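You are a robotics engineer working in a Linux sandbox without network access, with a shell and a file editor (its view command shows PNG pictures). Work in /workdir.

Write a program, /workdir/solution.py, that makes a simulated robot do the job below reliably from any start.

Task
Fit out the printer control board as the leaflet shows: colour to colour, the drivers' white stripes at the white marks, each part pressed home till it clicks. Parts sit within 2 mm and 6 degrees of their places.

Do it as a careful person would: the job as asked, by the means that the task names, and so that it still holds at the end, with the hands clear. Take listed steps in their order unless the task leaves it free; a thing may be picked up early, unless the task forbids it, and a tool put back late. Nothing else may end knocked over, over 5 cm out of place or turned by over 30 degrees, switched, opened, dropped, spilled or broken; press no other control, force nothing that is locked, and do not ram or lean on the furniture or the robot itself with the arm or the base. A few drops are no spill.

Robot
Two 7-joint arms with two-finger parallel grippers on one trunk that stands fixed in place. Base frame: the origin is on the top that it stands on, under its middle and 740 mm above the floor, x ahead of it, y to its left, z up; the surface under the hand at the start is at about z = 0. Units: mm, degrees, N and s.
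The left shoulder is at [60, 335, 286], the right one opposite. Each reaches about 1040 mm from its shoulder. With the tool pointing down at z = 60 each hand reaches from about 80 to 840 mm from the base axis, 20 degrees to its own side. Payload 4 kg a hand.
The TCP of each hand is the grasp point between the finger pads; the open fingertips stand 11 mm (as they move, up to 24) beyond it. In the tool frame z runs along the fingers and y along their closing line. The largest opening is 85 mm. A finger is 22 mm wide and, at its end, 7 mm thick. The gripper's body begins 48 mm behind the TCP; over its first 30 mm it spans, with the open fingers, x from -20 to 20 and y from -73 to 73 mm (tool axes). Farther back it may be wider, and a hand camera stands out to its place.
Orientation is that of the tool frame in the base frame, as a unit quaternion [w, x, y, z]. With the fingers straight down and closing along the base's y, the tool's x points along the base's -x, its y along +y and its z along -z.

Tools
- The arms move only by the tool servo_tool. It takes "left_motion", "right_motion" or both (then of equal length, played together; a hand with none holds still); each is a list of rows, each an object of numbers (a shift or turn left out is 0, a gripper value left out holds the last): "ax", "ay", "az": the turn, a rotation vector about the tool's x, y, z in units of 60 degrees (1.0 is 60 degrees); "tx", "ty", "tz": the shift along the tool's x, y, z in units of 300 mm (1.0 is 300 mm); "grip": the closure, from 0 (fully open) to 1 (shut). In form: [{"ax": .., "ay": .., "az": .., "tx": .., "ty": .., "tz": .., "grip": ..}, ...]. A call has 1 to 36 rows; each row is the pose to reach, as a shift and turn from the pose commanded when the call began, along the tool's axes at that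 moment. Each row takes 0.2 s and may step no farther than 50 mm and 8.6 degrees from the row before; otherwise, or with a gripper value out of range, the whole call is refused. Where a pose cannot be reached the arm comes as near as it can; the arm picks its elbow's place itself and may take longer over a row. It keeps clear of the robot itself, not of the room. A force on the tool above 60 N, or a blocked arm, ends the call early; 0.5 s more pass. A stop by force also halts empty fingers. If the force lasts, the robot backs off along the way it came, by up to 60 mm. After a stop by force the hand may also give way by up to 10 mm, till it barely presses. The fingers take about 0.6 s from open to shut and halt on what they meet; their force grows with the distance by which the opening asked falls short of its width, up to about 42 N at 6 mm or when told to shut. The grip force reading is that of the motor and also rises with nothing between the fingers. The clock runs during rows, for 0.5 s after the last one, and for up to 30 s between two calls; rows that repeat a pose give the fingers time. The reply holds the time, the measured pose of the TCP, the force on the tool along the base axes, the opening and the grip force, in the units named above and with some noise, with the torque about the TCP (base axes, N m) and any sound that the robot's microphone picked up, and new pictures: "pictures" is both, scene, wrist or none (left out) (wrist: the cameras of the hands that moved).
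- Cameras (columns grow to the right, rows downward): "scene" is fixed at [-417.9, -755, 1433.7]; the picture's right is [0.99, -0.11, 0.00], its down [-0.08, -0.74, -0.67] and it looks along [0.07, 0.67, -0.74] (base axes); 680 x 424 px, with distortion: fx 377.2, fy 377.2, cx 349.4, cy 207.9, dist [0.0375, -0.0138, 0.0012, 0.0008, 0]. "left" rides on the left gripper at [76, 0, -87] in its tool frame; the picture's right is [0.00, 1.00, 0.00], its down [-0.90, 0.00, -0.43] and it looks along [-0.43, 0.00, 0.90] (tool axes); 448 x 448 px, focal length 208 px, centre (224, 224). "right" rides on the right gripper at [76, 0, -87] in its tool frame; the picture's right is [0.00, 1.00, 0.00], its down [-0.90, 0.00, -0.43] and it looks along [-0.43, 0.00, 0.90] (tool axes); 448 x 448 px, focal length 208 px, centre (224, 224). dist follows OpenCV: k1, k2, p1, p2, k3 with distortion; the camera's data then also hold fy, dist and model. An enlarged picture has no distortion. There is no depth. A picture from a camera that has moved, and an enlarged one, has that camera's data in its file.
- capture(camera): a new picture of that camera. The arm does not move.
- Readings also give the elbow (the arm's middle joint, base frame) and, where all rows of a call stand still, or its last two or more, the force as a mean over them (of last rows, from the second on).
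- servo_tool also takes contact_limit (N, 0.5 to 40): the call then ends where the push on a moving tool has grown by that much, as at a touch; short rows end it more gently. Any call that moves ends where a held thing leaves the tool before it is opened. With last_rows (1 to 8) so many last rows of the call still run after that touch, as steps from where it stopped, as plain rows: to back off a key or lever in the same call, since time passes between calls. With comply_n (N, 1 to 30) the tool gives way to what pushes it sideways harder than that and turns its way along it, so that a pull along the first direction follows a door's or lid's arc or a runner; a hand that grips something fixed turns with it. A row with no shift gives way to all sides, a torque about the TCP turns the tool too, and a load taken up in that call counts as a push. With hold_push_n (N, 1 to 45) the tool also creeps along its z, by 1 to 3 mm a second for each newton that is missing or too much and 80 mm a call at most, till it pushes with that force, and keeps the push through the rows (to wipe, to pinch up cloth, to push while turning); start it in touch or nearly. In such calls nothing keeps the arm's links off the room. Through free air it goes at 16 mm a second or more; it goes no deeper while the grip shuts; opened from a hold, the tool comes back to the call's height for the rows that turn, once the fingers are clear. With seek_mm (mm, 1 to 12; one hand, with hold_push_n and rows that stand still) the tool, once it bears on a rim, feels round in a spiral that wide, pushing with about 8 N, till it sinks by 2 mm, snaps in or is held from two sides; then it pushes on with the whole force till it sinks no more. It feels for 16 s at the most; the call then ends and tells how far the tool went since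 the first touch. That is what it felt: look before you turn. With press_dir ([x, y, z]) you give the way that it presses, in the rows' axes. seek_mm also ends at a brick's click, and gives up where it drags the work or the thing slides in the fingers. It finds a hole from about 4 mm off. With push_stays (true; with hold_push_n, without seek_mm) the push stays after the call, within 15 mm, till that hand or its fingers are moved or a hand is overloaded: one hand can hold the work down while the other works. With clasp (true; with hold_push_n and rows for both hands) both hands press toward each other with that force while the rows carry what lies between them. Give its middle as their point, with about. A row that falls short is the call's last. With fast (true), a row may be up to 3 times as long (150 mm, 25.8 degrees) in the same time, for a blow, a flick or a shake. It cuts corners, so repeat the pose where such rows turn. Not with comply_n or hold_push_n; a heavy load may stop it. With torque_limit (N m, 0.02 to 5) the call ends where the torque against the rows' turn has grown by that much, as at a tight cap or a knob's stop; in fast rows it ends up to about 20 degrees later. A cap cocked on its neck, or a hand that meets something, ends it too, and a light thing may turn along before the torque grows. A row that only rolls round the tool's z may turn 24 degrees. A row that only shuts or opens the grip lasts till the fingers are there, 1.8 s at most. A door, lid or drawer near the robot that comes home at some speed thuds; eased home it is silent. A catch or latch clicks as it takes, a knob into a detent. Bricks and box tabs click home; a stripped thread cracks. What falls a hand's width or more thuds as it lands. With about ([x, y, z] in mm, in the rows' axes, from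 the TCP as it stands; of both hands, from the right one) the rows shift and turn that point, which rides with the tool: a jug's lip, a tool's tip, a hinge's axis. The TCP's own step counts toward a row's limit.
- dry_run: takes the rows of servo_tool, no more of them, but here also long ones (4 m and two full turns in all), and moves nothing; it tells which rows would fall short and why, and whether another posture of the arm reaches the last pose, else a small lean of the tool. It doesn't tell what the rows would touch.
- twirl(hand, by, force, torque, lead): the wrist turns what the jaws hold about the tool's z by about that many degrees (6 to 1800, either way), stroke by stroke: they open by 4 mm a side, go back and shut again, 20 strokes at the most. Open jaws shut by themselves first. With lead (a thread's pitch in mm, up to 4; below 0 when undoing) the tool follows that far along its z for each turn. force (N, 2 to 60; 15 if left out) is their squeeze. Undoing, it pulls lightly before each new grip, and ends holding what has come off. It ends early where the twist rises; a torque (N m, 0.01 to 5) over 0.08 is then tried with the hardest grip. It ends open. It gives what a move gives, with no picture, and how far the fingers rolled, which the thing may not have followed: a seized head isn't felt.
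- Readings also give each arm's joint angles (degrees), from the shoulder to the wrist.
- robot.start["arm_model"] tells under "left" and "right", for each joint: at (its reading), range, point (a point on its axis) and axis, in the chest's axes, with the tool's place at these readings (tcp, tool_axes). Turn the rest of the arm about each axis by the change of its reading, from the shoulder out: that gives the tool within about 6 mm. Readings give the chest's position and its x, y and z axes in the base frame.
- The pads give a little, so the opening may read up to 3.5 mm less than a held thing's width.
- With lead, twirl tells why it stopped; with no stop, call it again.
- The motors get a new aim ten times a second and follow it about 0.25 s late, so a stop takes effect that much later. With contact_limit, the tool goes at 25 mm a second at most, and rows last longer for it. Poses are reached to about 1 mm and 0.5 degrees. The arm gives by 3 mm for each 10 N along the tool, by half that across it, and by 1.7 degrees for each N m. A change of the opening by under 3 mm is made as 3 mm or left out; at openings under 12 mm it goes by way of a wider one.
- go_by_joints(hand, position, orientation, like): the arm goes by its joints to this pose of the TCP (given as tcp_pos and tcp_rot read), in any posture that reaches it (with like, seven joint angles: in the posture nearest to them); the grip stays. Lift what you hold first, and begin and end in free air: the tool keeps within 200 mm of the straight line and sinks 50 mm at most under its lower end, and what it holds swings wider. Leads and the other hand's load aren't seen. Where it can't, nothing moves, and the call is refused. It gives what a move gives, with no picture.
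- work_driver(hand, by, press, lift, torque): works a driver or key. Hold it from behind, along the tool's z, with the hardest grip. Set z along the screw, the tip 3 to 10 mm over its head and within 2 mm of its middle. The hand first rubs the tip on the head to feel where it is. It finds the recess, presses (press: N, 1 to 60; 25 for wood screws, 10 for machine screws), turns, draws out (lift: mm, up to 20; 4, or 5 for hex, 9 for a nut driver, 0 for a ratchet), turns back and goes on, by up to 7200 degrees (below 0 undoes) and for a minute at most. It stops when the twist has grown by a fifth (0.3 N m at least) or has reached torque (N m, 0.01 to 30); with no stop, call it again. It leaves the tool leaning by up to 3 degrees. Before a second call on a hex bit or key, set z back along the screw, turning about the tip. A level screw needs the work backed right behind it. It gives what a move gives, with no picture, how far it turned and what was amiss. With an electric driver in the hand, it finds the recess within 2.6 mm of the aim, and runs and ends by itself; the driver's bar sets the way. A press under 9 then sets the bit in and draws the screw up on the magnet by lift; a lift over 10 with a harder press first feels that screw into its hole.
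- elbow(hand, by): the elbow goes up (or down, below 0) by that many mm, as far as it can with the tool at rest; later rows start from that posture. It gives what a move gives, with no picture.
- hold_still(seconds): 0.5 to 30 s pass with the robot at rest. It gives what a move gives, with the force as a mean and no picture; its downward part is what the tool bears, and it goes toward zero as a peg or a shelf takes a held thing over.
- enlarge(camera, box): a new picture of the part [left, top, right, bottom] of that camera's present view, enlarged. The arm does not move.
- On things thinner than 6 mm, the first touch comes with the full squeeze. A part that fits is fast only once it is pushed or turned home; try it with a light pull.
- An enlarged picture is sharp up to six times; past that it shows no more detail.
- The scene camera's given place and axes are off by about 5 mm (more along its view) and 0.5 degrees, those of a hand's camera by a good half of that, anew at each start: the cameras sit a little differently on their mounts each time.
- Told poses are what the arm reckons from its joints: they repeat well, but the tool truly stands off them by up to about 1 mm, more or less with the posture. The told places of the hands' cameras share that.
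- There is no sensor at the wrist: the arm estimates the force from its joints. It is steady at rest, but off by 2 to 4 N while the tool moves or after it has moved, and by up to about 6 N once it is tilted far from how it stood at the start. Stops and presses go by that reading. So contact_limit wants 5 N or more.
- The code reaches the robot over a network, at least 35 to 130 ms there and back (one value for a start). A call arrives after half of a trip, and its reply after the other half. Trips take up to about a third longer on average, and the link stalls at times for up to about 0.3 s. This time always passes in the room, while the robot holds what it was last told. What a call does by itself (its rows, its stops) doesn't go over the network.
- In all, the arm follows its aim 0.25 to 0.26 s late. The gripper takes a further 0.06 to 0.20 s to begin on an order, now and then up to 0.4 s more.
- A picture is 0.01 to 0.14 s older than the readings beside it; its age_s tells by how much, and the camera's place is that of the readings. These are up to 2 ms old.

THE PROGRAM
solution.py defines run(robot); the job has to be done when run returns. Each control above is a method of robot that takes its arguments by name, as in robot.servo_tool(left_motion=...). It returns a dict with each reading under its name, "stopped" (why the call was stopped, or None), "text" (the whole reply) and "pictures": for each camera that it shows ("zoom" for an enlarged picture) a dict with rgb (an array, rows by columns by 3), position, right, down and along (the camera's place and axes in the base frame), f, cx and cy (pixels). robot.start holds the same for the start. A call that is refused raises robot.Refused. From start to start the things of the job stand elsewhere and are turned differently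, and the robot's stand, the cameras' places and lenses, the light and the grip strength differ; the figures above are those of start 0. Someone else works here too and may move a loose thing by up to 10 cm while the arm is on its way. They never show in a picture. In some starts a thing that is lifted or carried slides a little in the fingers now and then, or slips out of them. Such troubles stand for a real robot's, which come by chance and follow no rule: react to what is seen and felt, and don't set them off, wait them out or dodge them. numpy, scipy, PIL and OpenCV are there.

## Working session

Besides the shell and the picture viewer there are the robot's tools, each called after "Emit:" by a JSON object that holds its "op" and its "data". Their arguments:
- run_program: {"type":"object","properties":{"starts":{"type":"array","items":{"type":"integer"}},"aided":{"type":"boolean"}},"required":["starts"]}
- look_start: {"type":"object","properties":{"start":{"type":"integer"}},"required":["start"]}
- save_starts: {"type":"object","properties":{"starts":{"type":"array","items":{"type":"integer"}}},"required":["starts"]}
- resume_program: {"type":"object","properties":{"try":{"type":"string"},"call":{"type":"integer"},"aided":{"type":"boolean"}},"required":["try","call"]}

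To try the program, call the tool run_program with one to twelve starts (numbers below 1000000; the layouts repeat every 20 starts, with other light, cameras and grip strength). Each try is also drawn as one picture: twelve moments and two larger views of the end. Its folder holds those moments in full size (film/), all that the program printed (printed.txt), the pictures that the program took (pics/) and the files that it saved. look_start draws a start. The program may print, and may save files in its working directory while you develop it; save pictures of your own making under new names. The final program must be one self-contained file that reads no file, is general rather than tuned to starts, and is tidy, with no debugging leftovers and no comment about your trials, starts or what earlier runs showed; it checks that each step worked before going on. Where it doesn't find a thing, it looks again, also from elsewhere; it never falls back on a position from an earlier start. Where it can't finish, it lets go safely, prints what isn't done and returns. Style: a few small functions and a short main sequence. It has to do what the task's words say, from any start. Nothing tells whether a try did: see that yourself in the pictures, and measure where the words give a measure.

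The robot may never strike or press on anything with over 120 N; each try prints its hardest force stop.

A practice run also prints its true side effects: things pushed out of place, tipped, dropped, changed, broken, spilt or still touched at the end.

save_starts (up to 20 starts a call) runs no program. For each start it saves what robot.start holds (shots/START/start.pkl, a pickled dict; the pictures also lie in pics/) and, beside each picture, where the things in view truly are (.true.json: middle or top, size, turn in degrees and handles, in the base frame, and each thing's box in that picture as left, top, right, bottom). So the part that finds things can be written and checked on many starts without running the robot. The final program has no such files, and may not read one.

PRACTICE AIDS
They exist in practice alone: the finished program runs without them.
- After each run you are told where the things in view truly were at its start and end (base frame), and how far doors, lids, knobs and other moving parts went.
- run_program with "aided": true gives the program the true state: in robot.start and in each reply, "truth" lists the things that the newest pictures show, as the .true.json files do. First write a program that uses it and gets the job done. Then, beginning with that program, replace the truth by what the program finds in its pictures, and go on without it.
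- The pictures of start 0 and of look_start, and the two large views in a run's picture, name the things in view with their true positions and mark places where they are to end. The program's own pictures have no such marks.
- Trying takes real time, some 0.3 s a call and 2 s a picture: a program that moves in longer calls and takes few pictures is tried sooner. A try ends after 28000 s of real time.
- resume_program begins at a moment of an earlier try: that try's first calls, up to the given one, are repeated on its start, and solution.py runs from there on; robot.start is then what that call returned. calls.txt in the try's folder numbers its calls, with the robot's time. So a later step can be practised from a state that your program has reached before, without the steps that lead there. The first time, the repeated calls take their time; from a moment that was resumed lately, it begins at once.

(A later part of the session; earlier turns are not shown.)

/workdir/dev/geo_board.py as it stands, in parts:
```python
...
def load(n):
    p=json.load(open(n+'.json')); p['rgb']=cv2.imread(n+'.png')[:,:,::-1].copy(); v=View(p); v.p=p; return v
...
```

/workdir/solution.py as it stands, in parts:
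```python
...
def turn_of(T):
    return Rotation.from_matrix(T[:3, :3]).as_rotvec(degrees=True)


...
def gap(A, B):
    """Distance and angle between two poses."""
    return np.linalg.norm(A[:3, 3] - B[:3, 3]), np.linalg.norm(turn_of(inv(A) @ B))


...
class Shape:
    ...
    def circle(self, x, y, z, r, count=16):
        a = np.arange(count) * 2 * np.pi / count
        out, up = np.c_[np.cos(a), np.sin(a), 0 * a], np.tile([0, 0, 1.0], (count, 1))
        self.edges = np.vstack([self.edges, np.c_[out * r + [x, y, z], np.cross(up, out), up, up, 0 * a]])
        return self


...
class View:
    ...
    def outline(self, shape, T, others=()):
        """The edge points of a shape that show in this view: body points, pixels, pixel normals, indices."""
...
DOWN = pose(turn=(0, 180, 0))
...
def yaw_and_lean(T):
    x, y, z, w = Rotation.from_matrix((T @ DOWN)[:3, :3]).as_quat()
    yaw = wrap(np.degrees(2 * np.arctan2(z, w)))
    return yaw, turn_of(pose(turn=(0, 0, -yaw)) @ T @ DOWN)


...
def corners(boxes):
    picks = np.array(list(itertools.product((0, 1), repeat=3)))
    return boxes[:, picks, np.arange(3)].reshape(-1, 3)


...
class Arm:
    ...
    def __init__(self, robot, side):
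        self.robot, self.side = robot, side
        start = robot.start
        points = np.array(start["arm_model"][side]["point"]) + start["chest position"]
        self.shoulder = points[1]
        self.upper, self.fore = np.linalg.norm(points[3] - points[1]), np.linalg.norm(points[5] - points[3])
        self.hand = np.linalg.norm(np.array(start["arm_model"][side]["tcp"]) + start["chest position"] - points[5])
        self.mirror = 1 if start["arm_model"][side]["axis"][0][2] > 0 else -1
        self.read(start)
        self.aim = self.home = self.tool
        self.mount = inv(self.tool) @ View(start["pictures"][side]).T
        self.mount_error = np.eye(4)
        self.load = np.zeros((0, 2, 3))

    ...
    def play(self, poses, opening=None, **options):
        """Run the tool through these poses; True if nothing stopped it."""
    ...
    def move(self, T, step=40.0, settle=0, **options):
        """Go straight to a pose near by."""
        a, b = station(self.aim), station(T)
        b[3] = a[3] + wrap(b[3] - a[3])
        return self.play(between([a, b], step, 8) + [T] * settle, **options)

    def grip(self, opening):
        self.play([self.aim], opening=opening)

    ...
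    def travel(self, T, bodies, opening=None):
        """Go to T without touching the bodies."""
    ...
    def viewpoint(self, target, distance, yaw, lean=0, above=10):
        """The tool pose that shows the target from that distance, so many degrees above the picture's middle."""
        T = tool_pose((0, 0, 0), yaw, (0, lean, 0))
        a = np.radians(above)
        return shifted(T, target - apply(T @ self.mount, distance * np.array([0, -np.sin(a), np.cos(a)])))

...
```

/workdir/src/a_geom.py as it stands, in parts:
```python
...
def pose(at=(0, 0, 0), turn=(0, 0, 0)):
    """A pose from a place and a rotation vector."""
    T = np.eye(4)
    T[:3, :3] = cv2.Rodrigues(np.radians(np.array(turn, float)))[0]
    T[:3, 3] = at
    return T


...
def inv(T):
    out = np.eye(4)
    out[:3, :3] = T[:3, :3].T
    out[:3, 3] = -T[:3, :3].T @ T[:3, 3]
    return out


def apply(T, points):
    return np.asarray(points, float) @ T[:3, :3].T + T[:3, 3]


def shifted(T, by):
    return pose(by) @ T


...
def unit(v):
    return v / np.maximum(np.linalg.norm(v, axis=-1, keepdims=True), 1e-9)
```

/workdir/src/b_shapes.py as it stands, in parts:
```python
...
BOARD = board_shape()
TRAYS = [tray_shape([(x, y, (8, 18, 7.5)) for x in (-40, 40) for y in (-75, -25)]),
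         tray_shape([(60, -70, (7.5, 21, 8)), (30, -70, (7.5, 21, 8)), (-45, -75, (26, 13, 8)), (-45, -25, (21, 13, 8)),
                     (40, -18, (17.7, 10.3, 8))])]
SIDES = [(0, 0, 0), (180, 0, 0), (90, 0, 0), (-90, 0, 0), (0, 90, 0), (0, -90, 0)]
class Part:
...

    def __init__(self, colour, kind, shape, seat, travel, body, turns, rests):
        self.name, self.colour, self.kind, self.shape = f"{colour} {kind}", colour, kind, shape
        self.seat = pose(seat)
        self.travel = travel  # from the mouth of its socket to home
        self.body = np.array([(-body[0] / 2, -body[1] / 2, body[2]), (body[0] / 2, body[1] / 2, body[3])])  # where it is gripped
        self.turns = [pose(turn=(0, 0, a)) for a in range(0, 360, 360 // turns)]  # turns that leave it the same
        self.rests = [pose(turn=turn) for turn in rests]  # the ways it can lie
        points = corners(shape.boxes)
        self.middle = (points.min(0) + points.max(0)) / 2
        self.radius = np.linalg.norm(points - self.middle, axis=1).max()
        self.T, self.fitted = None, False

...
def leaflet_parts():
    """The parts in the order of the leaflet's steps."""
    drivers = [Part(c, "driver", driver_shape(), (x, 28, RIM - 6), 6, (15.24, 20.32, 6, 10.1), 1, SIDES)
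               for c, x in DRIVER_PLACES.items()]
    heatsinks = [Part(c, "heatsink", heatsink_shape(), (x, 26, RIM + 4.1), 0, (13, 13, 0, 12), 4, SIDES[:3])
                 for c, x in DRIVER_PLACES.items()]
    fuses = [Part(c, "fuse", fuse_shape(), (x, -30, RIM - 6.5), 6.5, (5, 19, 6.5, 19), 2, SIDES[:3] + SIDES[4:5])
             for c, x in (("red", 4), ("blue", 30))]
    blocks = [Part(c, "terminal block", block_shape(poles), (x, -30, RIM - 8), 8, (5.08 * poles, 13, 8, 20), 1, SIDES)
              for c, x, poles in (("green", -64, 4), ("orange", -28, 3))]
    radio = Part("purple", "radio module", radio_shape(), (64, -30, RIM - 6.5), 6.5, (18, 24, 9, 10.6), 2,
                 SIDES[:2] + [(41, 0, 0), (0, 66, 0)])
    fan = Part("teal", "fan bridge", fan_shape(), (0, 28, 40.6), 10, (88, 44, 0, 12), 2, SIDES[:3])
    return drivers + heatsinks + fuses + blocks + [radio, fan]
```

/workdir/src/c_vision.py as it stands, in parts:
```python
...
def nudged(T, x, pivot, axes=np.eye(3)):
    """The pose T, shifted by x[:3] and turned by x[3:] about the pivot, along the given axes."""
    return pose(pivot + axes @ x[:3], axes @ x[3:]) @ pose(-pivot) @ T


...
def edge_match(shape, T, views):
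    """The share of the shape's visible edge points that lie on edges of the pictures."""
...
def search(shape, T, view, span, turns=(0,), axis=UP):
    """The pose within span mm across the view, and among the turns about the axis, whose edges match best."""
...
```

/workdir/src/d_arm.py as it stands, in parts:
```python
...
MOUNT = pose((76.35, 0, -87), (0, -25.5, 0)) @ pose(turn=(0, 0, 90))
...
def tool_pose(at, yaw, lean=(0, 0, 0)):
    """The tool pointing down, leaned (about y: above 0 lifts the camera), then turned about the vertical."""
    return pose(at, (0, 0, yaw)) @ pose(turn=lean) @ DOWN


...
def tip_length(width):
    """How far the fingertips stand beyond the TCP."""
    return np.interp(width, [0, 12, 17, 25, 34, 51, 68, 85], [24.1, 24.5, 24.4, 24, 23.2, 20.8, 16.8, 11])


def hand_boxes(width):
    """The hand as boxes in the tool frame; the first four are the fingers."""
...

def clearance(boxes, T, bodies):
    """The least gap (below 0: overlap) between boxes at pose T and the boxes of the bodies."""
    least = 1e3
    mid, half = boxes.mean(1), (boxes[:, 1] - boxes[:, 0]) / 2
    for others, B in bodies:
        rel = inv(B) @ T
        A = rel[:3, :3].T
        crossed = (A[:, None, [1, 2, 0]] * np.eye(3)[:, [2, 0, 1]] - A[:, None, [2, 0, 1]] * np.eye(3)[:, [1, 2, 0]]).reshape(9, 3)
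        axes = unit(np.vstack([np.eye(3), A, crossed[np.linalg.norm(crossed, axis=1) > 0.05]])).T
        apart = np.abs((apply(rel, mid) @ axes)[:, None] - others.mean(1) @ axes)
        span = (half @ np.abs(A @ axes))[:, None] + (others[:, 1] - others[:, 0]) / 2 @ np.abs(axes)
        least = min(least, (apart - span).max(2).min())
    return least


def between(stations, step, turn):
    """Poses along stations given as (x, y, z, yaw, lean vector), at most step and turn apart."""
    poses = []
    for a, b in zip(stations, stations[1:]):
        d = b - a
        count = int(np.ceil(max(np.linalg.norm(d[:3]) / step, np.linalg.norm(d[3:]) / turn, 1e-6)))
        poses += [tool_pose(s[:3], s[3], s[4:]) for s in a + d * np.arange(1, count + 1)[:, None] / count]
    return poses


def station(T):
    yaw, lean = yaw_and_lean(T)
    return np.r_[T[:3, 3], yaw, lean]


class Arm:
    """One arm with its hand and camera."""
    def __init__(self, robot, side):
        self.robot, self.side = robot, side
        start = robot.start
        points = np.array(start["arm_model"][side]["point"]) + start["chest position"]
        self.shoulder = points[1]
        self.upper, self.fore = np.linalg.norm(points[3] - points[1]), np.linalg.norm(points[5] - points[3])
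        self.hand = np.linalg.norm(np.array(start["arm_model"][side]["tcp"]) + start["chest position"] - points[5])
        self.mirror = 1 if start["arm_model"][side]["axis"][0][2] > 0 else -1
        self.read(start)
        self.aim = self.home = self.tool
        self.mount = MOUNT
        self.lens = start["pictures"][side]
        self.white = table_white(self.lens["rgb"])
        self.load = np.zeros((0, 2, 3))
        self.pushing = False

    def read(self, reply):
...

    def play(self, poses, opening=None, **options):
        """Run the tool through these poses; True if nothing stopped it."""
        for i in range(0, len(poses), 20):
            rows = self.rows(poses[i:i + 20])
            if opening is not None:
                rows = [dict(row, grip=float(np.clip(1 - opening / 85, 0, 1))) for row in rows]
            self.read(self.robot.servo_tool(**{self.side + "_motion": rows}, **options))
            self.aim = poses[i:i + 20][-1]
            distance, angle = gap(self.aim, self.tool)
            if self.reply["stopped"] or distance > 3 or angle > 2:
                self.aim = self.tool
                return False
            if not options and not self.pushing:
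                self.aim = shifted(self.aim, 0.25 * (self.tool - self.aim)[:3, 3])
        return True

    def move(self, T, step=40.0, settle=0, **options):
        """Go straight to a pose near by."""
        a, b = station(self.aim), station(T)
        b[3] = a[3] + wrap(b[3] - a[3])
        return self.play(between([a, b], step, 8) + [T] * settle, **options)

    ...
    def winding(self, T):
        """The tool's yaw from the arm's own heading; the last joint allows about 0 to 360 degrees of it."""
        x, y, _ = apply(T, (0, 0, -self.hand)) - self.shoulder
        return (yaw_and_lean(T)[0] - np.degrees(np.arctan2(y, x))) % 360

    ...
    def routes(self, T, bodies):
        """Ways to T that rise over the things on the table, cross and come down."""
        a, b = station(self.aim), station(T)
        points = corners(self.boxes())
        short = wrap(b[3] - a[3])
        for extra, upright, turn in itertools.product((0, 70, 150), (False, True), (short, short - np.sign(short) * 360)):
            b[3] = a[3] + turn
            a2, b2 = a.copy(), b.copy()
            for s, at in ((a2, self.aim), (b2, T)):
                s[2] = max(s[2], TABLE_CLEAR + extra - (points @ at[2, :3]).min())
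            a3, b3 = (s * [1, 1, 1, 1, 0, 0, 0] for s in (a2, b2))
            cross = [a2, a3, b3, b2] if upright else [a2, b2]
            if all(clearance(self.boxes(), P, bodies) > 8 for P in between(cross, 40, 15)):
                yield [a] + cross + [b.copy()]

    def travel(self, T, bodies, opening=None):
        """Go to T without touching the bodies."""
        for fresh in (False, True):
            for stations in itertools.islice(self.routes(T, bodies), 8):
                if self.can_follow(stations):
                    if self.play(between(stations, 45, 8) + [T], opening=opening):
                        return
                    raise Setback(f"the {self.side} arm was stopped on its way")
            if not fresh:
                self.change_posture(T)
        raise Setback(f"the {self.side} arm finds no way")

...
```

View /workdir/dev/m.png

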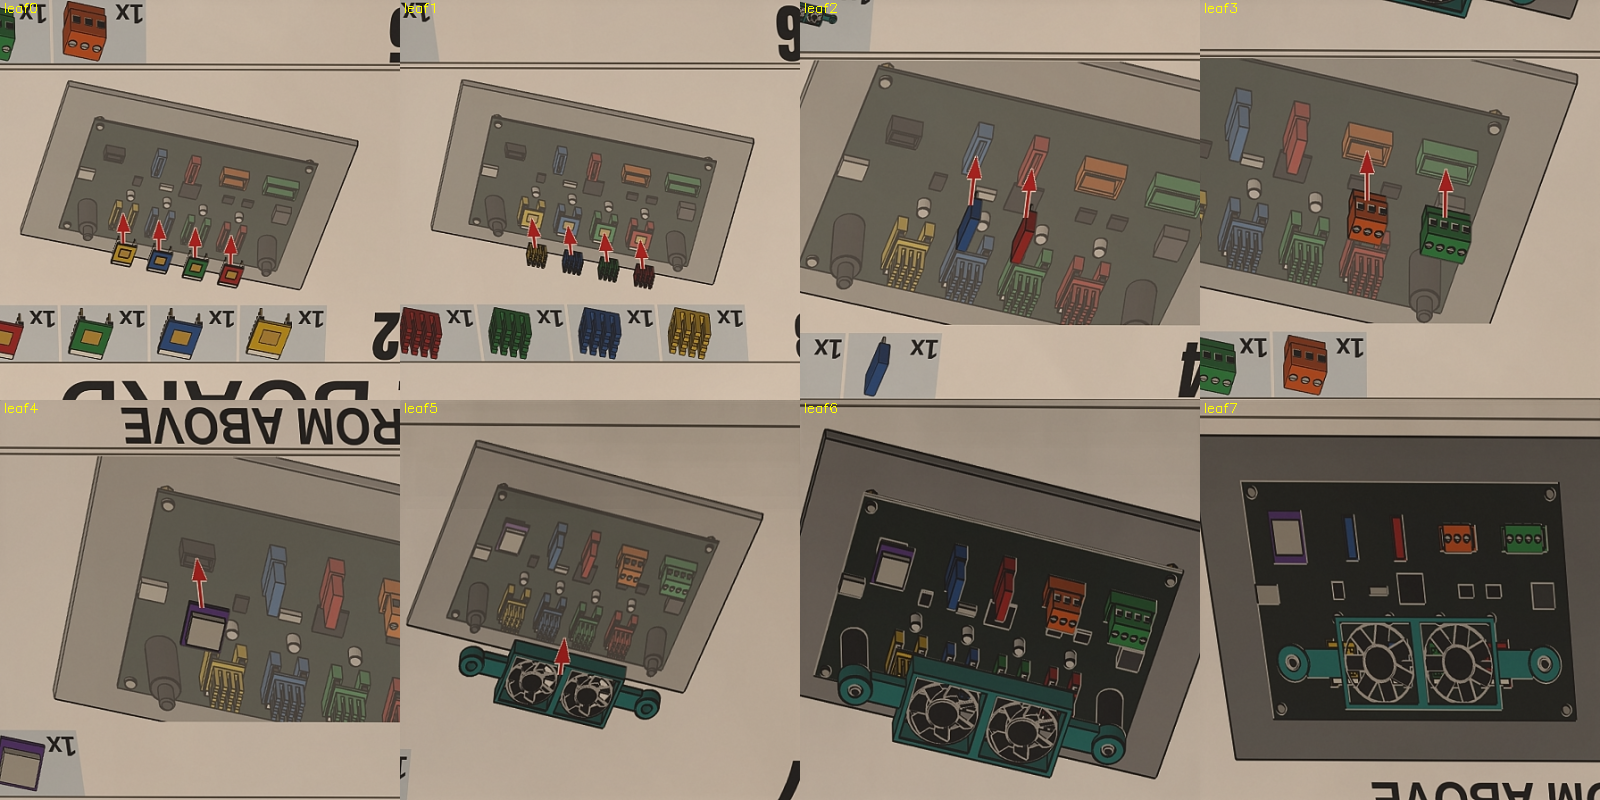

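```bash
cd /workdir && python3 - <<'EOF'
import re
s=open('src/d_arm.py').read()
a=s.index('def clearance('); b=s.index('def between(')
s=s[:a]+'''def clearance(boxes, T, bodies, shifts=np.zeros((1, 3))):
    """For each shift of the boxes at pose T, their least gap (below 0: overlap) to the bodies, up to 10 mm."""
    least = np.full(len(shifts), 10.0)
    mid, half = boxes.mean(1), (boxes[:, 1] - boxes[:, 0]) / 2
    for others, B in bodies:
        rel = inv(B) @ T
        A = rel[:3, :3].T
        crossed = (A[:, None, [1, 2, 0]] * np.eye(3)[:, [2, 0, 1]] - A[:, None, [2, 0, 1]] * np.eye(3)[:, [1, 2, 0]]).reshape(9, 3)
        axes = unit(np.vstack([np.eye(3), A, crossed[np.linalg.norm(crossed, axis=1) > 0.05]])).T
        apart = (apply(rel, mid) @ axes)[:, None] - others.mean(1) @ axes
        span = (half @ np.abs(A @ axes))[:, None] + (others[:, 1] - others[:, 0]) / 2 @ np.abs(axes)
        moves = shifts @ B[:3, :3] @ axes
        near = (np.abs(apart) - span - np.abs(moves).max(0)).max(2) < 10
        if near.any():
            least = np.minimum(least, (np.abs(apart[near] + moves[:, None]) - span[near]).max(2).min(1))
    return least


'''+s[b:]
s=s.replace("clearance(self.boxes(), P, bodies) > 8 for","clearance(self.boxes(), P, bodies)[0] > 8 for")
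open('src/d_arm.py','w').write(s)
EOF
cat > src/e_grasp.py <<'EOF'


# ---------------------------------------------------------------- choosing a grasp

class Grasp:
    """How an arm holds a part (G: the tool in the part's frame) on its way to a goal pose."""

    def __init__(self, arm, part, R, axis, goal):
        self.arm, self.part, self.G, self.goal = arm, part, R, goal
        self.width = np.ptp(part.body[:, axis])
        self.axis, self.opening, self.touch = axis, self.width + 10, False
        tools = [T @ shifted(R, part.body.mean(0)) @ pose((0, 0, -20)) for T in (part.T, goal)]
        self.cost = sum(awkwardness(arm, T) for T in tools) + 0.4 * (axis != part.axes[0]) + 0.3 * camera_slant(tools[1]) ** 2

    def settle(self, bodies, goal_bodies):
        """Choose where the pads lie on the part, so that they hold much of it and touch nothing else."""
        low, high = self.part.body
        face = np.stack(np.meshgrid(*(np.linspace(a, b, 1 if i == self.axis else 25)[None if i == self.axis else 1::2]
                                      for i, (a, b) in enumerate(zip(low, high)))), -1).reshape(-1, 3)
        face[:, self.axis] = 0
        x, _, z = ((face - self.part.body.mean(0)) @ self.G[:3, :3]).T
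        tip, area = tip_length(self.width), np.prod(np.delete(high - low, self.axis))
        u, v = np.mgrid[-12:12.1:1, tip - z.min() - 16:tip - z.min():0.4].reshape(2, -1)
        held = area * (np.clip(11 - np.abs(x + u[:, None]), 0, 1) * np.clip(tip + 0.3 - z - v[:, None], 0, 1)).mean(1)
        spots = self.part.body.mean(0) - np.c_[u, 0 * u, v] @ self.G[:3, :3].T

        def gaps(T, margin, bodies):
            return clearance(hand_sweep(self.width, self.width + 2 * margin), T @ self.G, bodies, spots @ T[:3, :3].T)

        options = []
        at_goal = gaps(self.goal, 2.5, goal_bodies)
        for margin, price in ((5, 0), (2.5, 0.15)):
            at_start = gaps(self.part.T, margin, bodies)
            worth = np.sqrt(np.minimum(held / min(area, 120), 1)) - 0.012 * np.abs(u) - price
            worth += 0.04 * (np.minimum(at_start, 2.5) + np.minimum(at_goal, 2.5))
            worth[(at_start < 0.4) | (at_goal < 0.4) | (held < min(11, area / 3))] = -np.inf
            k = np.argmax(worth)
            options.append((worth[k], k, margin, at_start[k]))
        worth, k, margin, spare = max(options)
        self.G, self.opening, self.touch = shifted(self.G, spots[k]), self.width + 2 * margin, spare < 1.5
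        self.cost += 3 * (1.2 - worth)
        self.held = held[k]


def hand_sweep(width, opening):
    """The room that the hand takes between two openings, with a margin round all but the fingers."""
    a, b = hand_boxes(width), hand_boxes(opening)
    boxes = np.stack([np.minimum(a[:, 0], b[:, 0]), np.maximum(a[:, 1], b[:, 1])], 1)
    boxes[4:] += [[-3], [3]]
    return boxes


def camera_slant(T):
    """How far from straight down (in radians) the hand's camera looks at the fingertips."""
    return np.arccos(np.clip(-unit(T[:3, :3] @ ((0, 0, 22) - MOUNT[:3, 3]))[2], -1, 1))


def awkwardness(arm, T):
    lean, strain = np.degrees(np.arccos(np.clip(-T[2, 2], -1, 1))), arm.strain(T)
    if lean > 63 or strain > 1:
        return np.inf
    return (lean / 50) ** 2 + 1.5 * strain + 0.5 * max(0, abs(arm.winding(T) - 180) - 140) / 40


def grasp_options(arms, part, goals):
    """All ways to face the part with the hand that suit both its place and a goal, the easiest first."""
    options = []
    for axis, angle, flip in itertools.product(part.axes, range(0, 360, 5), (0, 180)):
        R = pose(turn=np.eye(3)[axis] * angle) @ tool_pose((0, 0, 0), flip + 90 * (axis == 0))
        for goal in goals:
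            if max((part.T @ R)[2, 2], (goal @ R)[2, 2]) < -0.45:
                options += [Grasp(arm, part, R, axis, goal) for arm in arms]
    return sorted((g for g in options if g.cost < np.inf), key=lambda g: g.cost)


def best_grasp(options, bodies, goal_bodies):
    best = None
    for grasp in options:
        if best and grasp.cost >= best.cost:
            break
        grasp.settle(bodies, goal_bodies)
        if grasp.cost < (best.cost if best else np.inf):
            best = grasp
    return best
EOF
python3 - <<'EOF'
s=open('/workdir/src/b_shapes.py').read()
s=s.replace("def __init__(self, colour, kind, shape, seat, travel, body, turns, rests):","def __init__(self, colour, kind, shape, seat, travel, body, axes, turns, rests):")
s=s.replace("        self.turns = [pose","        self.axes = axes  # along which the fingers may close on it, the better first\n        self.turns = [pose")
s=s.replace("(15.24, 20.32, 6, 10.1), 1, SIDES","(15.24, 20.32, 6, 10.1), (1, 0), 1, SIDES")
s=s.replace("(13, 13, 0, 12), 4,","(13, 13, 0, 12), (1, 0), 4,")
s=s.replace("(5, 19, 6.5, 19), 2,","(5, 19, 6.5, 19), (1, 0), 2,")
s=s.replace("(5.08 * poles, 13, 8, 20), 1,","(5.08 * poles, 13, 8, 20), (0, 1), 1,")
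s=s.replace("(18, 24, 9, 10.6), 2,","(18, 24, 6.5, 10.6), (1, 0), 2,")
s=s.replace("(88, 44, 0, 12), 2,","(88, 44, 0, 12), (1,), 2,")
s=s.replace("(8, 18, 7.5)","(8, 17, 7.5)")
open('/workdir/src/b_shapes.py','w').write(s)
EOF
cat > dev/load.py <<'EOF'
import glob as _g
for _f in sorted(_g.glob('/workdir/src/[a-z]_*.py')): exec(compile(open(_f).read(),_f,'exec'))
import pickle,json,time,sys,glob
np.set_printoptions(precision=2,suppress=True,linewidth=170)
class Rb: pass
def fake(s):
    r=Rb(); r.start=pickle.load(open(f'/workdir/shots/{s}/start.pkl','rb')); return r
def truth(s): return {t['name']:t for c in ('left','right','scene') for t in json.load(open(f'/workdir/shots/{s}/pics/000_{c}.true.json'))['things']}
EOF
cat > dev/t_grasp.py <<'EOF'
exec(open('/workdir/dev/load.py').read())
r=fake(1); arms=[Arm(r,'left'),Arm(r,'right')]
B=pose((302,-173,0),(0,0,-85)); parts=leaflet_parts(); P={p.name:p for p in parts}
lie=lambda at,yaw,axis,c: pose(at,(0,0,yaw))@pose(turn=axis)@pose((0,0,-c))
P['green driver'].T=pose((233,15,8),(0,0,-90)); P['green heatsink'].T=pose((320,62,8),(0,0,-153))
P['red fuse'].T=lie((200,-393,10.5),2,(0,90,0),9.5); P['blue fuse'].T=pose((238,-455,10),(0,0,-90))
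P['green terminal block'].T=lie((201,-319,14.5),-35,(90,0,0),10); P['orange terminal block'].T=lie((254,-314,14.5),-107,(90,0,0),10)
P['purple radio module'].T=pose((290,-435,10),(0,0,-90)); P['teal fan bridge'].T=pose((368,-395,8),(0,0,-90))
leaf=(np.array([[(-210,0,-20),(210,330,0)]],float),pose((456,-132,0),(0,0,-86))@pose(turn=(54,0,0)))
table=(np.array([[(-1000,-1000,-20),(1000,1000,0)]],float),np.eye(4))
for p in parts:
    if p.T is None: p.T=B@p.seat; continue
    W=[leaf,table,(BOARD.boxes,B),(TRAYS[0].boxes,pose((308,55,0),(0,0,-90))),(TRAYS[1].boxes,pose((308,-395,0),(0,0,-90)))]+[(q.shape.boxes,q.T) for q in parts if q is not p and q.T is not None]
    t=time.time(); o=grasp_options(arms,p,[B@p.seat@k for k in p.turns]); t1=time.time(); g=best_grasp(o,W,W)
    if g: print(p.name,len(o),g.arm.side,'axis',g.axis,'cost %.2f held %.0f'%(g.cost,g.held),'open',g.opening,g.touch,inv(g.G)[:3,3],station(p.T@g.G),station(g.goal@g.G),'%.1f %.1f'%(t1-t,time.time()-t1))
    else: print(p.name,len(o),None)
    p.T=B@p.seat
EOF
python3 dev/t_grasp.py
```

```text
green driver 138 right axis 1 cost 0.79 held 48 open 30.32 False [ 0.    0.   30.96] [233.    15.    38.96 -90.    -0.    -0.     0.  ] [ 328.67 -156.61   48.01  -85.     -0.     -0.      0.  ] 0.1 1.3
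green heatsink 604 right axis 1 cost 0.13 held 118 open 23.0 False [ 0.    0.   27.18] [ 320.     62.     35.18 -153.     -0.     -0.      0.  ] [ 326.68 -156.79   54.33  -85.     -0.     -0.      0.  ] 0.2 0.8
red fuse 20 right axis 1 cost 4.61 held 13 open 29.0 True [-3.77  0.   34.33] [ 215.45 -392.46   34.38 -178.     -0.    -40.     -0.  ] [ 270.38 -155.81   41.51   95.     -0.     50.     -0.  ] 0.0 0.9
blue fuse 78 right axis 0 cost 1.02 held 127 open 15.0 False [ 3.3  -0.   35.97] [ 244.12 -455.     45.6  -180.      0.    -15.     -0.  ] [ 280.83 -204.97   52.15 -175.      0.    -15.     -0.  ] 0.1 0.5
green terminal block 0 None
orange terminal block 14 left axis 0 cost 2.87 held 77 open 25.240000000000002 True [-5.   0.  34.8] [ 234.99 -308.19   33.04  -17.      0.    -50.      0.  ] [ 288.14 -146.11   44.92    5.     -0.     40.     -0.  ] 0.0 1.0
purple radio module 96 right axis 1 cost 0.45 held 73 open 34.0 False [-2.92  0.   27.47] [ 290.   -441.65   36.82  -90.     -0.     20.     -0.  ] [ 277.11 -232.75   43.37   95.      0.     20.     -0.  ] 0.1 0.0
teal fan bridge 126 right axis 1 cost 0.10 held 132 open 54.0 False [-0.52  0.   25.56] [ 368.   -393.29   33.51   90.     -0.      5.     -0.  ] [ 329.74 -168.86   66.11   95.     -0.      5.     -0.  ] 0.1 0.0
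```

```bash
cd /workdir && cat > src/f_bench.py <<'EOF'


# ---------------------------------------------------------------- what stands on the bench

TABLE = (np.array([[(-1500, -1500, -40), (1500, 1500, 0.0)]]), np.eye(4))
LEVEL = (0.05, 0.05)


class Bench:
    """The arms and all that is known of the things around them."""

    def __init__(self, robot):
        self.arms = [Arm(robot, "left"), Arm(robot, "right")]
        self.parts = leaflet_parts()
        self.board = None
        self.trays, self.scenery = [], []

    def part_pose(self, part):
        return self.board @ part.seat if part.fitted else part.T

    def bodies(self, without=None):
        things = [(part.shape.boxes, self.part_pose(part)) for part in self.parts if part is not without]
        things += [(BOARD.boxes, self.board)] + [(shape.boxes, T) for shape, T in self.trays]
        return [TABLE] + self.scenery + [(boxes, T) for boxes, T in things if T is not None]

    def park(self, arm):
        T = tool_pose((*(arm.shoulder[:2] + (200, 270 * np.sign(arm.shoulder[1]))), 350), 0)
        if gap(T, arm.tool)[0] > 20:
            arm.travel(tool_pose(T[:3, 3], 180 + 55 * np.sign(arm.shoulder[1])), self.bodies())

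    def go(self, arm, T, opening=None, carrying=None):
        """Take an arm to T, with the other one out of the way."""
        self.park(self.arms[arm is self.arms[0]])
        arm.travel(T, self.bodies(carrying), opening)

    def viewpoints(self, arm, target, distance, leans):
        """The tool poses from which an arm can look at a target, the handiest first."""
        poses = [arm.viewpoint(target, distance, yaw, lean) for yaw in range(0, 360, 15) for lean in leans]
        poses = sorted((T for T in poses if awkwardness(arm, T) < 2.5), key=lambda T: awkwardness(arm, T) + gap(T, arm.tool)[1] / 300)
        return [T for T in poses if clearance(hand_boxes(85), T, self.bodies())[0] > 9]

    def zoom(self, arm, target, radius, without=None):
        view = arm.zoom(target, radius)
        view.blockers += [body for body in self.bodies(without)[1:] if body[0] is not BOARD.boxes]
        return view

    def calibrate(self, arm):
        """Find how the camera sits on the hand from views of the board from several sides."""
        sightings, centre = [], apply(self.board, (0, 0, PCB))
        poses = self.viewpoints(arm, centre, 220, (-20, 0, 25))
        for _ in range(6):
            T = max(poses, key=lambda T: min([gap(T, tool)[1] for tool, _ in sightings] + [100]) - 25 * awkwardness(arm, T))
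            poses = [other for other in poses if other is not T]
            self.go(arm, T, 85)
            view = self.zoom(arm, centre, 100)
            B = search(BOARD, self.board, view, 15, np.arange(-6, 6.1, 1.5) if not sightings else (0,))
            B = fit(BOARD, B, [view], (5, 5, 5, 2, 2, 2), reaches=(4, 3, 2, 2, 2))
            print('calib', arm.side, station(T), edge_match(BOARD, B, [view]), station(B @ DOWN))
            if edge_match(BOARD, B, [view]) > 0.4:
                sightings.append((arm.tool, inv(view.T) @ B))
                self.board = pose((*B[:2, 3], 0), (0, 0, yaw_and_lean(B @ DOWN)[0]))
            if len(sightings) == 4:
                break
        arm.mount, self.board = hand_eye(sightings, self.board)


def hand_eye(sightings, board):
    """The camera's mount and the board's pose that agree best with the board as seen from several tool poses."""
    marks = np.array([(x, y, 20) for x in (-50, 50) for y in (-50, 50)])

    def solution(x):
        return MOUNT @ pose(x[:3], x[3:6]), board @ pose(x[6:9], x[9:])

    def misses(x):
        mount, B = solution(x)
        seen = [apply(tool @ mount @ T, marks) - apply(B, marks) for tool, T in sightings]
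        return np.r_[np.ravel(seen) / 0.5, x[:3] / 3, x[3:6] / 0.4, x[8] / 0.5, x[9:11] / 0.1]

    o = least_squares(misses, np.zeros(12), loss="soft_l1")
    print('hand eye', o.x, np.abs(o.fun[:-9]).max() * .5)
    return solution(o.x)
EOF
cat > dev/dbg.py <<'EOF'


import json, pickle
np.set_printoptions(precision=2,suppress=True,linewidth=170)
_n=[0]
def save(name,v,*things):
    _n[0]+=1; name=f'{_n[0]:03d}_'+name.replace(' ','_')
    pickle.dump(dict(v.__dict__,soft=None,hsv=None,things=[T for s,T in things]),open(name+'.pkl','wb'))
    im=cv2.resize(np.ascontiguousarray(v.rgb[:,:,::-1]),None,fx=2,fy=2,interpolation=cv2.INTER_CUBIC)
    for (s,T),c in zip(things,[(255,0,255),(0,255,255),(255,255,0)]*9):
        for u in v.outline(s,T)[1]: cv2.circle(im,tuple(np.round((u*2+.5)*16).astype(int)),18,c,-1,cv2.LINE_AA,4)
    cv2.imwrite(name+'.jpg',im)
EOF
cat > dev/exp1.py <<'EOF'

def say(arm,tag):
    r=arm.reply; print('   ',tag,'t',r['t'],'F',arm.force,'w',arm.width,r[arm.side+'_grip_force'],'stopped',r['stopped'],{k:v for k,v in r.items() if not k.startswith(('left_','right_','chest')) and k not in('text','t','stopped','pictures')})

def do(bench,part,arms):
    B=bench.board; W=bench.bodies(part)
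    g=best_grasp(grasp_options(arms,part,[B@part.seat@k for k in part.turns]),W,W)
    if g is None: print(part.name,'no grasp'); return
    arm=g.arm; print('==',part.name,arm.side,g.axis,inv(g.G)[:3,3],station(part.T@g.G),station(g.goal@g.G))
    turn=inv(B@part.seat)@g.goal
    if part.T[2,2]<.5:
        bench.go(arm,bench.viewpoints(arm,part.centre(),170,(0,15,25))[0],85)
        v=bench.zoom(arm,part.centre(),part.radius*1.4,part)
        T=fit(part.shape,search(part.shape,part.T,v,4,(-2,0,2)),[v],(3,3,1,.1,.1,4)); print('look',station(inv(part.T)@T@DOWN),edge_match(part.shape,T,[v])); part.T=T; save('look '+part.name,v,(part.shape,T))
    bench.go(arm,shifted(part.T@g.G,25*UP),g.opening)
    v=bench.zoom(arm,part.centre(),part.radius*1.4,part)
    T=fit(part.shape,search(part.shape,part.T,v,3,(-2,0,2)),[v],(1.5,1.5,1,.1,.1,3)); print('pre',station(inv(part.T)@T@DOWN),edge_match(part.shape,T,[v])); part.T=T; save('pre '+part.name,v,(part.shape,T))
    at=part.T@g.G
    arm.move(shifted(at,5*UP),step=10)
    ok=arm.move(shifted(at,-2*UP*g.touch),step=2,settle=1,contact_limit=6); say(arm,'down'); print('   off',(arm.tool-at)[:3,3])
    if not ok: arm.move(shifted(arm.aim,.8*UP))
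    arm.grip(0); say(arm,'grip')
    held=inv(arm.tool)@part.T; held=shifted(held,(0,-apply(held,part.body.mean(0))[1],0))
    def inhand(tag,held,radius):
        v=bench.zoom(arm,apply(arm.tool@held,part.middle),radius,part); v.blockers[0]=(hand_boxes(g.width)[:9],arm.tool)
        T=fit(part.shape,search(part.shape,arm.tool@held,v,2),[v],(2,.7,2,1,4,1.5),axes=arm.tool[:3,:3]); new=inv(arm.tool)@T
        print('  ',tag,'shift',apply(new,part.middle)-apply(held,part.middle),turn_of(new@inv(held)),'match %.2f'%edge_match(part.shape,T,[v]))
        return v,new
    v,held=inhand('closed',held,part.radius*1.4); save('closed '+part.name,v,(part.shape,arm.tool@held))
    arm.move(shifted(arm.aim,25*UP),step=10); say(arm,'lift')
    v,held=inhand('lifted',held,part.radius*1.4); save('lifted '+part.name,v,(part.shape,arm.tool@held))
    arm.load=np.array([[f(apply(held,corners(part.shape.boxes)),0) for f in (np.min,np.max)]])
    goal=lambda: bench.board@part.seat@turn
    bench.go(arm,shifted(goal(),(part.travel+4)*UP)@inv(held),carrying=part); say(arm,'hover')
    v,held=inhand('hover',held,max(32,part.radius*1.2)); v.blockers.append((part.shape.boxes,arm.tool@held))
    Bn=fit(BOARD,search(BOARD,bench.board,v,2),[v],(2,2,1,.1,.1,.5)); print('   board',(Bn@part.seat-bench.board@part.seat)[:3,3],turn_of(Bn@inv(bench.board)),edge_match(BOARD,Bn,[v])); bench.board=Bn
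    v.blockers.pop(); save('hover '+part.name,v,(part.shape,arm.tool@held),(BOARD,Bn))
    off=lambda: station(inv(goal())@arm.tool@held@DOWN)
    arm.move(shifted(goal(),(part.travel+1.5)*UP)@inv(held),settle=1); print('   over',off())
    arm.move(shifted(goal(),-2*UP)@inv(held),step=2,contact_limit=8); say(arm,'in'); print('   at',off())
    for n in (15,30,42):
        if 'click' in arm.reply['text']: break
        arm.play([arm.aim]*5,hold_push_n=n,press_dir=[float(x) for x in -arm.aim[2,:3]]); say(arm,f'push {n}'); print('   at',off())
    print(arm.reply['text'][-500:])
    v,held=inhand('pushed',held,32); save('pushed '+part.name,v,(part.shape,arm.tool@held),(BOARD,Bn)); print('   at',off())
    arm.grip(g.width+5); say(arm,'open'); arm.load=arm.load[:0]
    arm.move(shifted(arm.tool,30*UP),step=10); say(arm,'up'); print('   aim',(arm.tool-arm.aim)[:3,3])
    part.fitted=True
    v=bench.zoom(arm,apply(goal(),part.middle),max(32,part.radius*1.2),part); save('done '+part.name,v,(part.shape,goal()))

def run(robot):
    bench=Bench(robot); L,R=bench.arms
    bench.board=pose((302,-173,0),(0,0,-85)); P={p.name:p for p in bench.parts}
    lie=lambda at,yaw,axis,c: pose(at,(0,0,yaw))@pose(turn=axis)@pose((0,0,-c))
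    P['green driver'].T=pose((233,15,8),(0,0,-90)); P['green heatsink'].T=pose((320,62,8),(0,0,-153))
    P['red fuse'].T=lie((200,-393,10.5),2,(0,90,0),9.5); P['blue fuse'].T=pose((238,-455,10),(0,0,-90))
    P['green terminal block'].T=lie((201,-319,14.5),-35,(90,0,0),10); P['orange terminal block'].T=lie((254,-314,14.5),-107,(90,0,0),10)
    P['purple radio module'].T=pose((290,-435,10),(0,0,-90)); P['teal fan bridge'].T=pose((368,-395,8),(0,0,-90))
    bench.scenery=[(np.array([[(-210,0,-20),(210,330,0)]],float),pose((456,-132,0),(0,0,-86))@pose(turn=(54,0,0)))]
    bench.trays=[(TRAYS[0],pose((308,55,0),(0,0,-90))),(TRAYS[1],pose((308,-395,0),(0,0,-90)))]
    for a in (R,L): bench.calibrate(a)
    for p in bench.parts:
        if p.T is not None:
            try: do(bench,p,[L] if p.kind in('driver','heatsink') else [L,R])
            except Setback as e: print(e); break
EOF
cat > build.sh <<'EOF'
#!/bin/sh
cd /workdir && cat src/[a-z]_*.py "$@" > solution.py && python3 -m py_compile solution.py && rm -rf __pycache__
EOF
chmod +x build.sh && ./build.sh dev/dbg.py dev/exp1.py
```

```text
(no output)
```

Emit:
{"op": "run_program", "data": {"starts": [1]}}

```text
start 1: the program crashed; ended at 8 s after 4 calls; force stops 0; side effects: none; picture: runs/008_start1/film.png
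truly, at the start (base frame, mm): printer control board middle [302.0, -173.0, 25.0], turned -85.0 degrees; red stepper driver middle [233.0, 95.0, 13.0], turned -90.0 degrees; green stepper driver middle [233.0, 15.0, 13.0], turned -90.0 degrees; blue stepper driver middle [283.0, 95.0, 13.0], turned -90.0 degrees; yellow stepper driver middle [283.0, 15.0, 13.0], turned -90.0 degrees; red heat sink middle [375.0, 126.0, 14.0], turned 162.0 degrees; green heat sink middle [320.0, 62.0, 14.0], turned -153.0 degrees; blue heat sink middle [395.0, 55.0, 14.0], turned -164.0 degrees; yellow heat sink middle [353.0, 76.0, 14.0], turned -82.0 degrees; red fuse middle [200.0, -393.0, 11.0], turned -179.0 degrees; blue fuse middle [238.0, -455.0, 19.0], turned -90.0 degrees; green terminal block middle [201.0, -319.0, 15.0], turned -35.0 degrees; orange terminal block middle [254.0, -314.0, 15.0], turned -107.0 degrees; radio module middle [290.0, -435.0, 17.0], turned -90.0 degrees; fan bridge middle [368.0, -395.0, 14.0], turned -90.0 degrees; control board leaflet middle [553.0, -125.0, 133.0], turned -86.0 degrees
truly, at the end (base frame, mm): printer control board middle [302.0, -173.0, 25.0], turned -85.0 degrees; red stepper driver middle [233.0, 95.0, 13.0], turned -90.0 degrees; green stepper driver middle [233.0, 15.0, 13.0], turned -90.0 degrees; blue stepper driver middle [283.0, 95.0, 13.0], turned -90.0 degrees; yellow stepper driver middle [283.0, 15.0, 13.0], turned -90.0 degrees; red heat sink middle [375.0, 126.0, 14.0], turned 162.0 degrees; green heat sink middle [320.0, 62.0, 14.0], turned -153.0 degrees; blue heat sink middle [395.0, 55.0, 14.0], turned -164.0 degrees; yellow heat sink middle [353.0, 76.0, 14.0], turned -82.0 degrees; red fuse middle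 [200.0, -393.0, 11.0], turned -179.0 degrees; blue fuse middle [238.0, -455.0, 19.0], turned -90.0 degrees; green terminal block middle [201.0, -319.0, 15.0], turned -35.0 degrees; orange terminal block middle [254.0, -314.0, 15.0], turned -107.0 degrees; radio module middle [290.0, -435.0, 17.0], turned -90.0 degrees; fan bridge middle [368.0, -395.0, 14.0], turned -90.0 degrees; fuse parts board middle [308.0, -395.0, 8.0], turned -90.0 degrees
Traceback (most recent call last):
  File "solution.py", line 915, in run
    for a in (R,L): bench.calibrate(a)
                    ~~~~~~~~~~~~~~~^^^
  File "solution.py", line 815, in calibrate
    self.go(arm, T, 85)
    ~~~~~~~^^^^^^^^^^^^
  File "solution.py", line 794, in go
    self.park(self.arms[arm is self.arms[0]])
    ~~~~~~~~~^^^^^^^^^^^^^^^^^^^^^^^^^^^^^^^^
  File "solution.py", line 790, in park
    arm.travel(tool_pose(T[:3, 3], 180 + 55 * np.sign(arm.shoulder[1])), self.bodies())
    ~~~~~~~~~~^^^^^^^^^^^^^^^^^^^^^^^^^^^^^^^^^^^^^^^^^^^^^^^^^^^^^^^^^^^^^^^^^^^^^^^^^
  File "solution.py", line 636, in travel
    raise Setback(f"the {self.side} arm was stopped on its way")
<run_path>.Setback: the left arm was stopped on its way
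```

```bash
cd /workdir && cat runs/008_start1/calls.txt | cut -c1-700; ls runs/008_start1
```

```text
1 0.2 s dry_run
2 0.4 s dry_run
3 5.1 s servo_tool
4 8.4 s servo_tool
calls.txt
film
film.png
pics
printed.txt
solution.py
```

View /workdir/runs/008_start1/film.png

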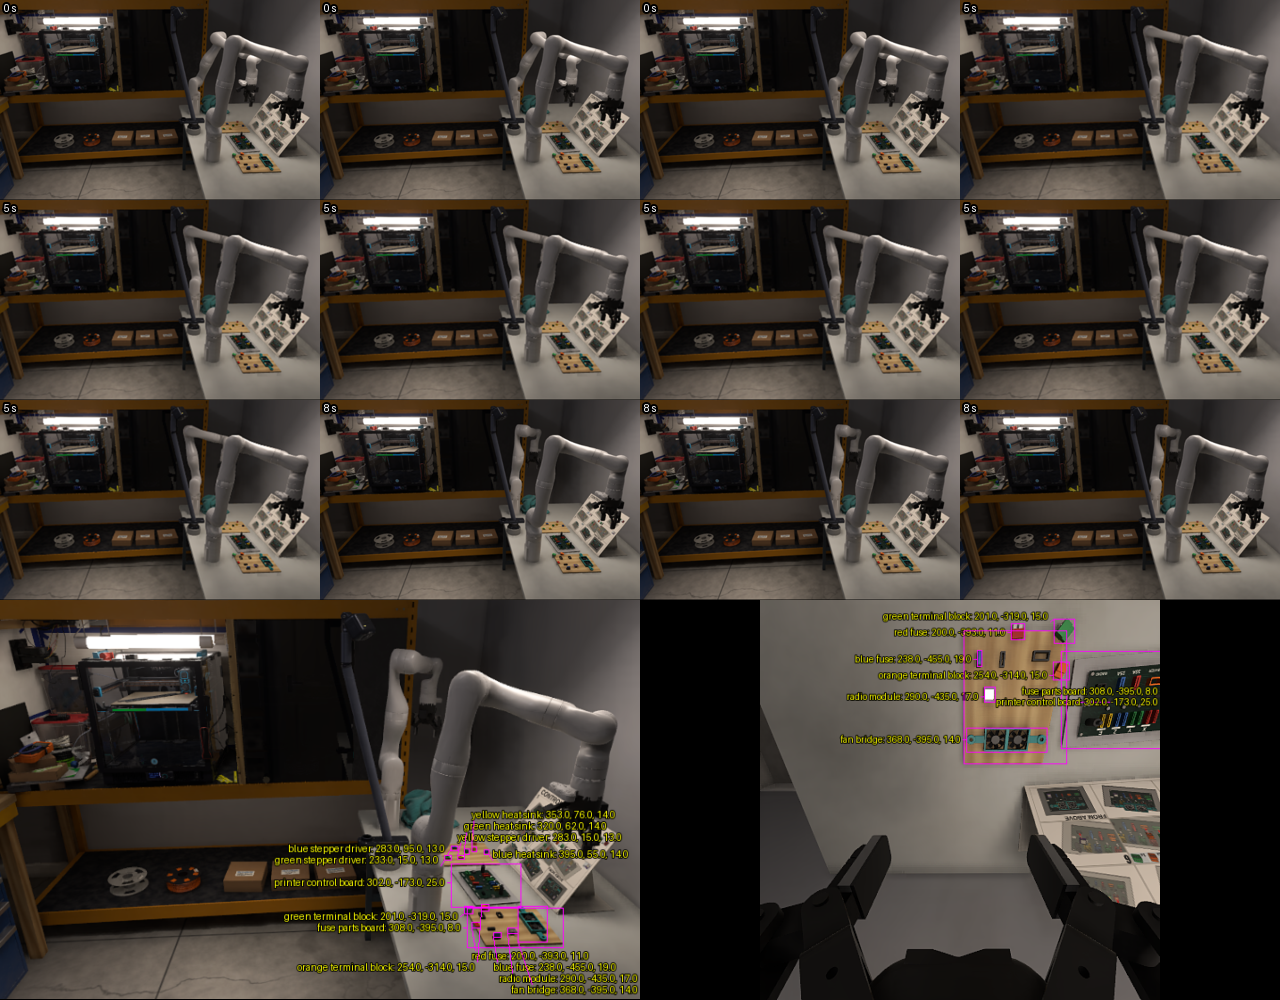

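```bash
cd /workdir && cat >> dev/dbg.py <<'EOF'
_play=Arm.play
def play(self,poses,opening=None,**o):
    ok=_play(self,poses,opening,**o)
    if not ok and not o: print('PLAY FAILED',self.side,station(poses[-1]),station(self.tool),self.joints,self.reply['text'][-400:].replace('\n',' | '))
    return ok
Arm.play=play
_cp=Arm.change_posture
def cp(self,T):
    j=self.joints; _cp(self,T); print('POSTURE',self.side,j,self.joints,station(T))
Arm.change_posture=cp
EOF
./build.sh dev/dbg.py dev/exp1.py
```

```text
(no output)
```

Emit:
{"op": "run_program", "data": {"starts": [1]}}

```text
start 1: the program crashed; ended at 8 s after 4 calls; force stops 0; side effects: none; picture: runs/009_start1/film.png
truly, at the start (base frame, mm): printer control board middle [302.0, -173.0, 25.0], turned -85.0 degrees; red stepper driver middle [233.0, 95.0, 13.0], turned -90.0 degrees; green stepper driver middle [233.0, 15.0, 13.0], turned -90.0 degrees; blue stepper driver middle [283.0, 95.0, 13.0], turned -90.0 degrees; yellow stepper driver middle [283.0, 15.0, 13.0], turned -90.0 degrees; red heat sink middle [375.0, 126.0, 14.0], turned 162.0 degrees; green heat sink middle [320.0, 62.0, 14.0], turned -153.0 degrees; blue heat sink middle [395.0, 55.0, 14.0], turned -164.0 degrees; yellow heat sink middle [353.0, 76.0, 14.0], turned -82.0 degrees; red fuse middle [200.0, -393.0, 11.0], turned -179.0 degrees; blue fuse middle [238.0, -455.0, 19.0], turned -90.0 degrees; green terminal block middle [201.0, -319.0, 15.0], turned -35.0 degrees; orange terminal block middle [254.0, -314.0, 15.0], turned -107.0 degrees; radio module middle [290.0, -435.0, 17.0], turned -90.0 degrees; fan bridge middle [368.0, -395.0, 14.0], turned -90.0 degrees; control board leaflet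 middle [553.0, -125.0, 133.0], turned -86.0 degrees
truly, at the end (base frame, mm): printer control board middle [302.0, -173.0, 25.0], turned -85.0 degrees; red stepper driver middle [233.0, 95.0, 13.0], turned -90.0 degrees; green stepper driver middle [233.0, 15.0, 13.0], turned -90.0 degrees; blue stepper driver middle [283.0, 95.0, 13.0], turned -90.0 degrees; yellow stepper driver middle [283.0, 15.0, 13.0], turned -90.0 degrees; red heat sink middle [375.0, 126.0, 14.0], turned 162.0 degrees; green heat sink middle [320.0, 62.0, 14.0], turned -153.0 degrees; blue heat sink middle [395.0, 55.0, 14.0], turned -164.0 degrees; yellow heat sink middle [353.0, 76.0, 14.0], turned -82.0 degrees; red fuse middle [200.0, -393.0, 11.0], turned -179.0 degrees; blue fuse middle [238.0, -455.0, 19.0], turned -90.0 degrees; green terminal block middle [201.0, -319.0, 15.0], turned -35.0 degrees; orange terminal block middle [254.0, -314.0, 15.0], turned -107.0 degrees; radio module middle [290.0, -435.0, 17.0], turned -90.0 degrees; fan bridge middle [368.0, -395.0, 14.0], turned -90.0 degrees; fuse parts board middle [308.0, -395.0, 8.0], turned -90.0 degrees
PLAY FAILED left [ 263.9  603.6  350.  -125.    -0.    -0.    -0. ] [ 267.1   602.    349.5  -125.08   -0.05   -0.1    -0.  ] [-5.   4.7 52.8 95.4 -3.7 81.8  3.3] 2, 0.2] | right_mean force: [0.17, -0.09, 0.2] | right_wrist_torque: [0.02, 0.05, -0.01] | right_grip_width: 85.3 | right_grip_force: 0.1 | right_joint angles: [10.5, 9.6, 43.5, 95.8, -6.9, 77.2, -146.0] | right_elbow: [135.0, -323.0, 700.0] | left joints allow a turn about the tool's z of: [170.0, -240.0] | chest position: [-0.0, -0.1, 285.7] | chest axes: [[1.0, 0.0, -0.0001], [0.0, 1.0, 0.0], [0.0001, 0.0, 1.0]]
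Traceback (most recent call last):
  File "solution.py", line 925, in run
    for a in (R,L): bench.calibrate(a)
                    ~~~~~~~~~~~~~~~^^^
  File "solution.py", line 815, in calibrate
    self.go(arm, T, 85)
    ~~~~~~~^^^^^^^^^^^^
  File "solution.py", line 794, in go
    self.park(self.arms[arm is self.arms[0]])
    ~~~~~~~~~^^^^^^^^^^^^^^^^^^^^^^^^^^^^^^^^
  File "solution.py", line 790, in park
    arm.travel(tool_pose(T[:3, 3], 180 + 55 * np.sign(arm.shoulder[1])), self.bodies())
    ~~~~~~~~~~^^^^^^^^^^^^^^^^^^^^^^^^^^^^^^^^^^^^^^^^^^^^^^^^^^^^^^^^^^^^^^^^^^^^^^^^^
  File "solution.py", line 636, in travel
    raise Setback(f"the {self.side} arm was stopped on its way")
<run_path>.Setback: the left arm was stopped on its way
```

```bash
cd /workdir && python3 - <<'EOF'
s=open('src/d_arm.py').read()
a=s.index('    def play('); b=s.index('    def move(')
s=s[:a]+'''    def play(self, poses, opening=None, **options):
        """Run the tool through these poses; True if nothing stopped it."""
        for i in range(0, len(poses), 20):
            rows, goal = self.rows(poses[i:i + 20]), poses[i:i + 20][-1]
            if opening is not None:
                rows = [dict(row, grip=float(np.clip(1 - opening / 85, 0, 1))) for row in rows]
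            self.read(self.robot.servo_tool(**{self.side + "_motion": rows}, **options))
            distance, angle = gap(goal, self.tool)
            if self.reply["stopped"] or distance > 3 + 0.012 * gap(goal, self.aim)[0] or angle > 2:
                self.aim = self.tool
                return False
            trust = 1 if distance > 1 else 0.25
            self.aim = nudged(goal, trust * np.r_[(self.tool - goal)[:3, 3], turn_of(self.tool @ inv(goal))], goal[:3, 3])
        return True

'''+s[b:]
s=s.replace('''                    if self.play(between(stations, 45, 8) + [T], opening=opening):
                        return
''','''                    if self.play(between(stations, 42, 8) + [T], opening=opening) and (gap(T, self.tool)[0] < 1 or self.move(T)):
                        return
''')
s=s.replace("        self.pushing = False\n","")
open('src/d_arm.py','w').write(s)
EOF
./build.sh dev/dbg.py dev/exp1.py
```

```text
(no output)
```

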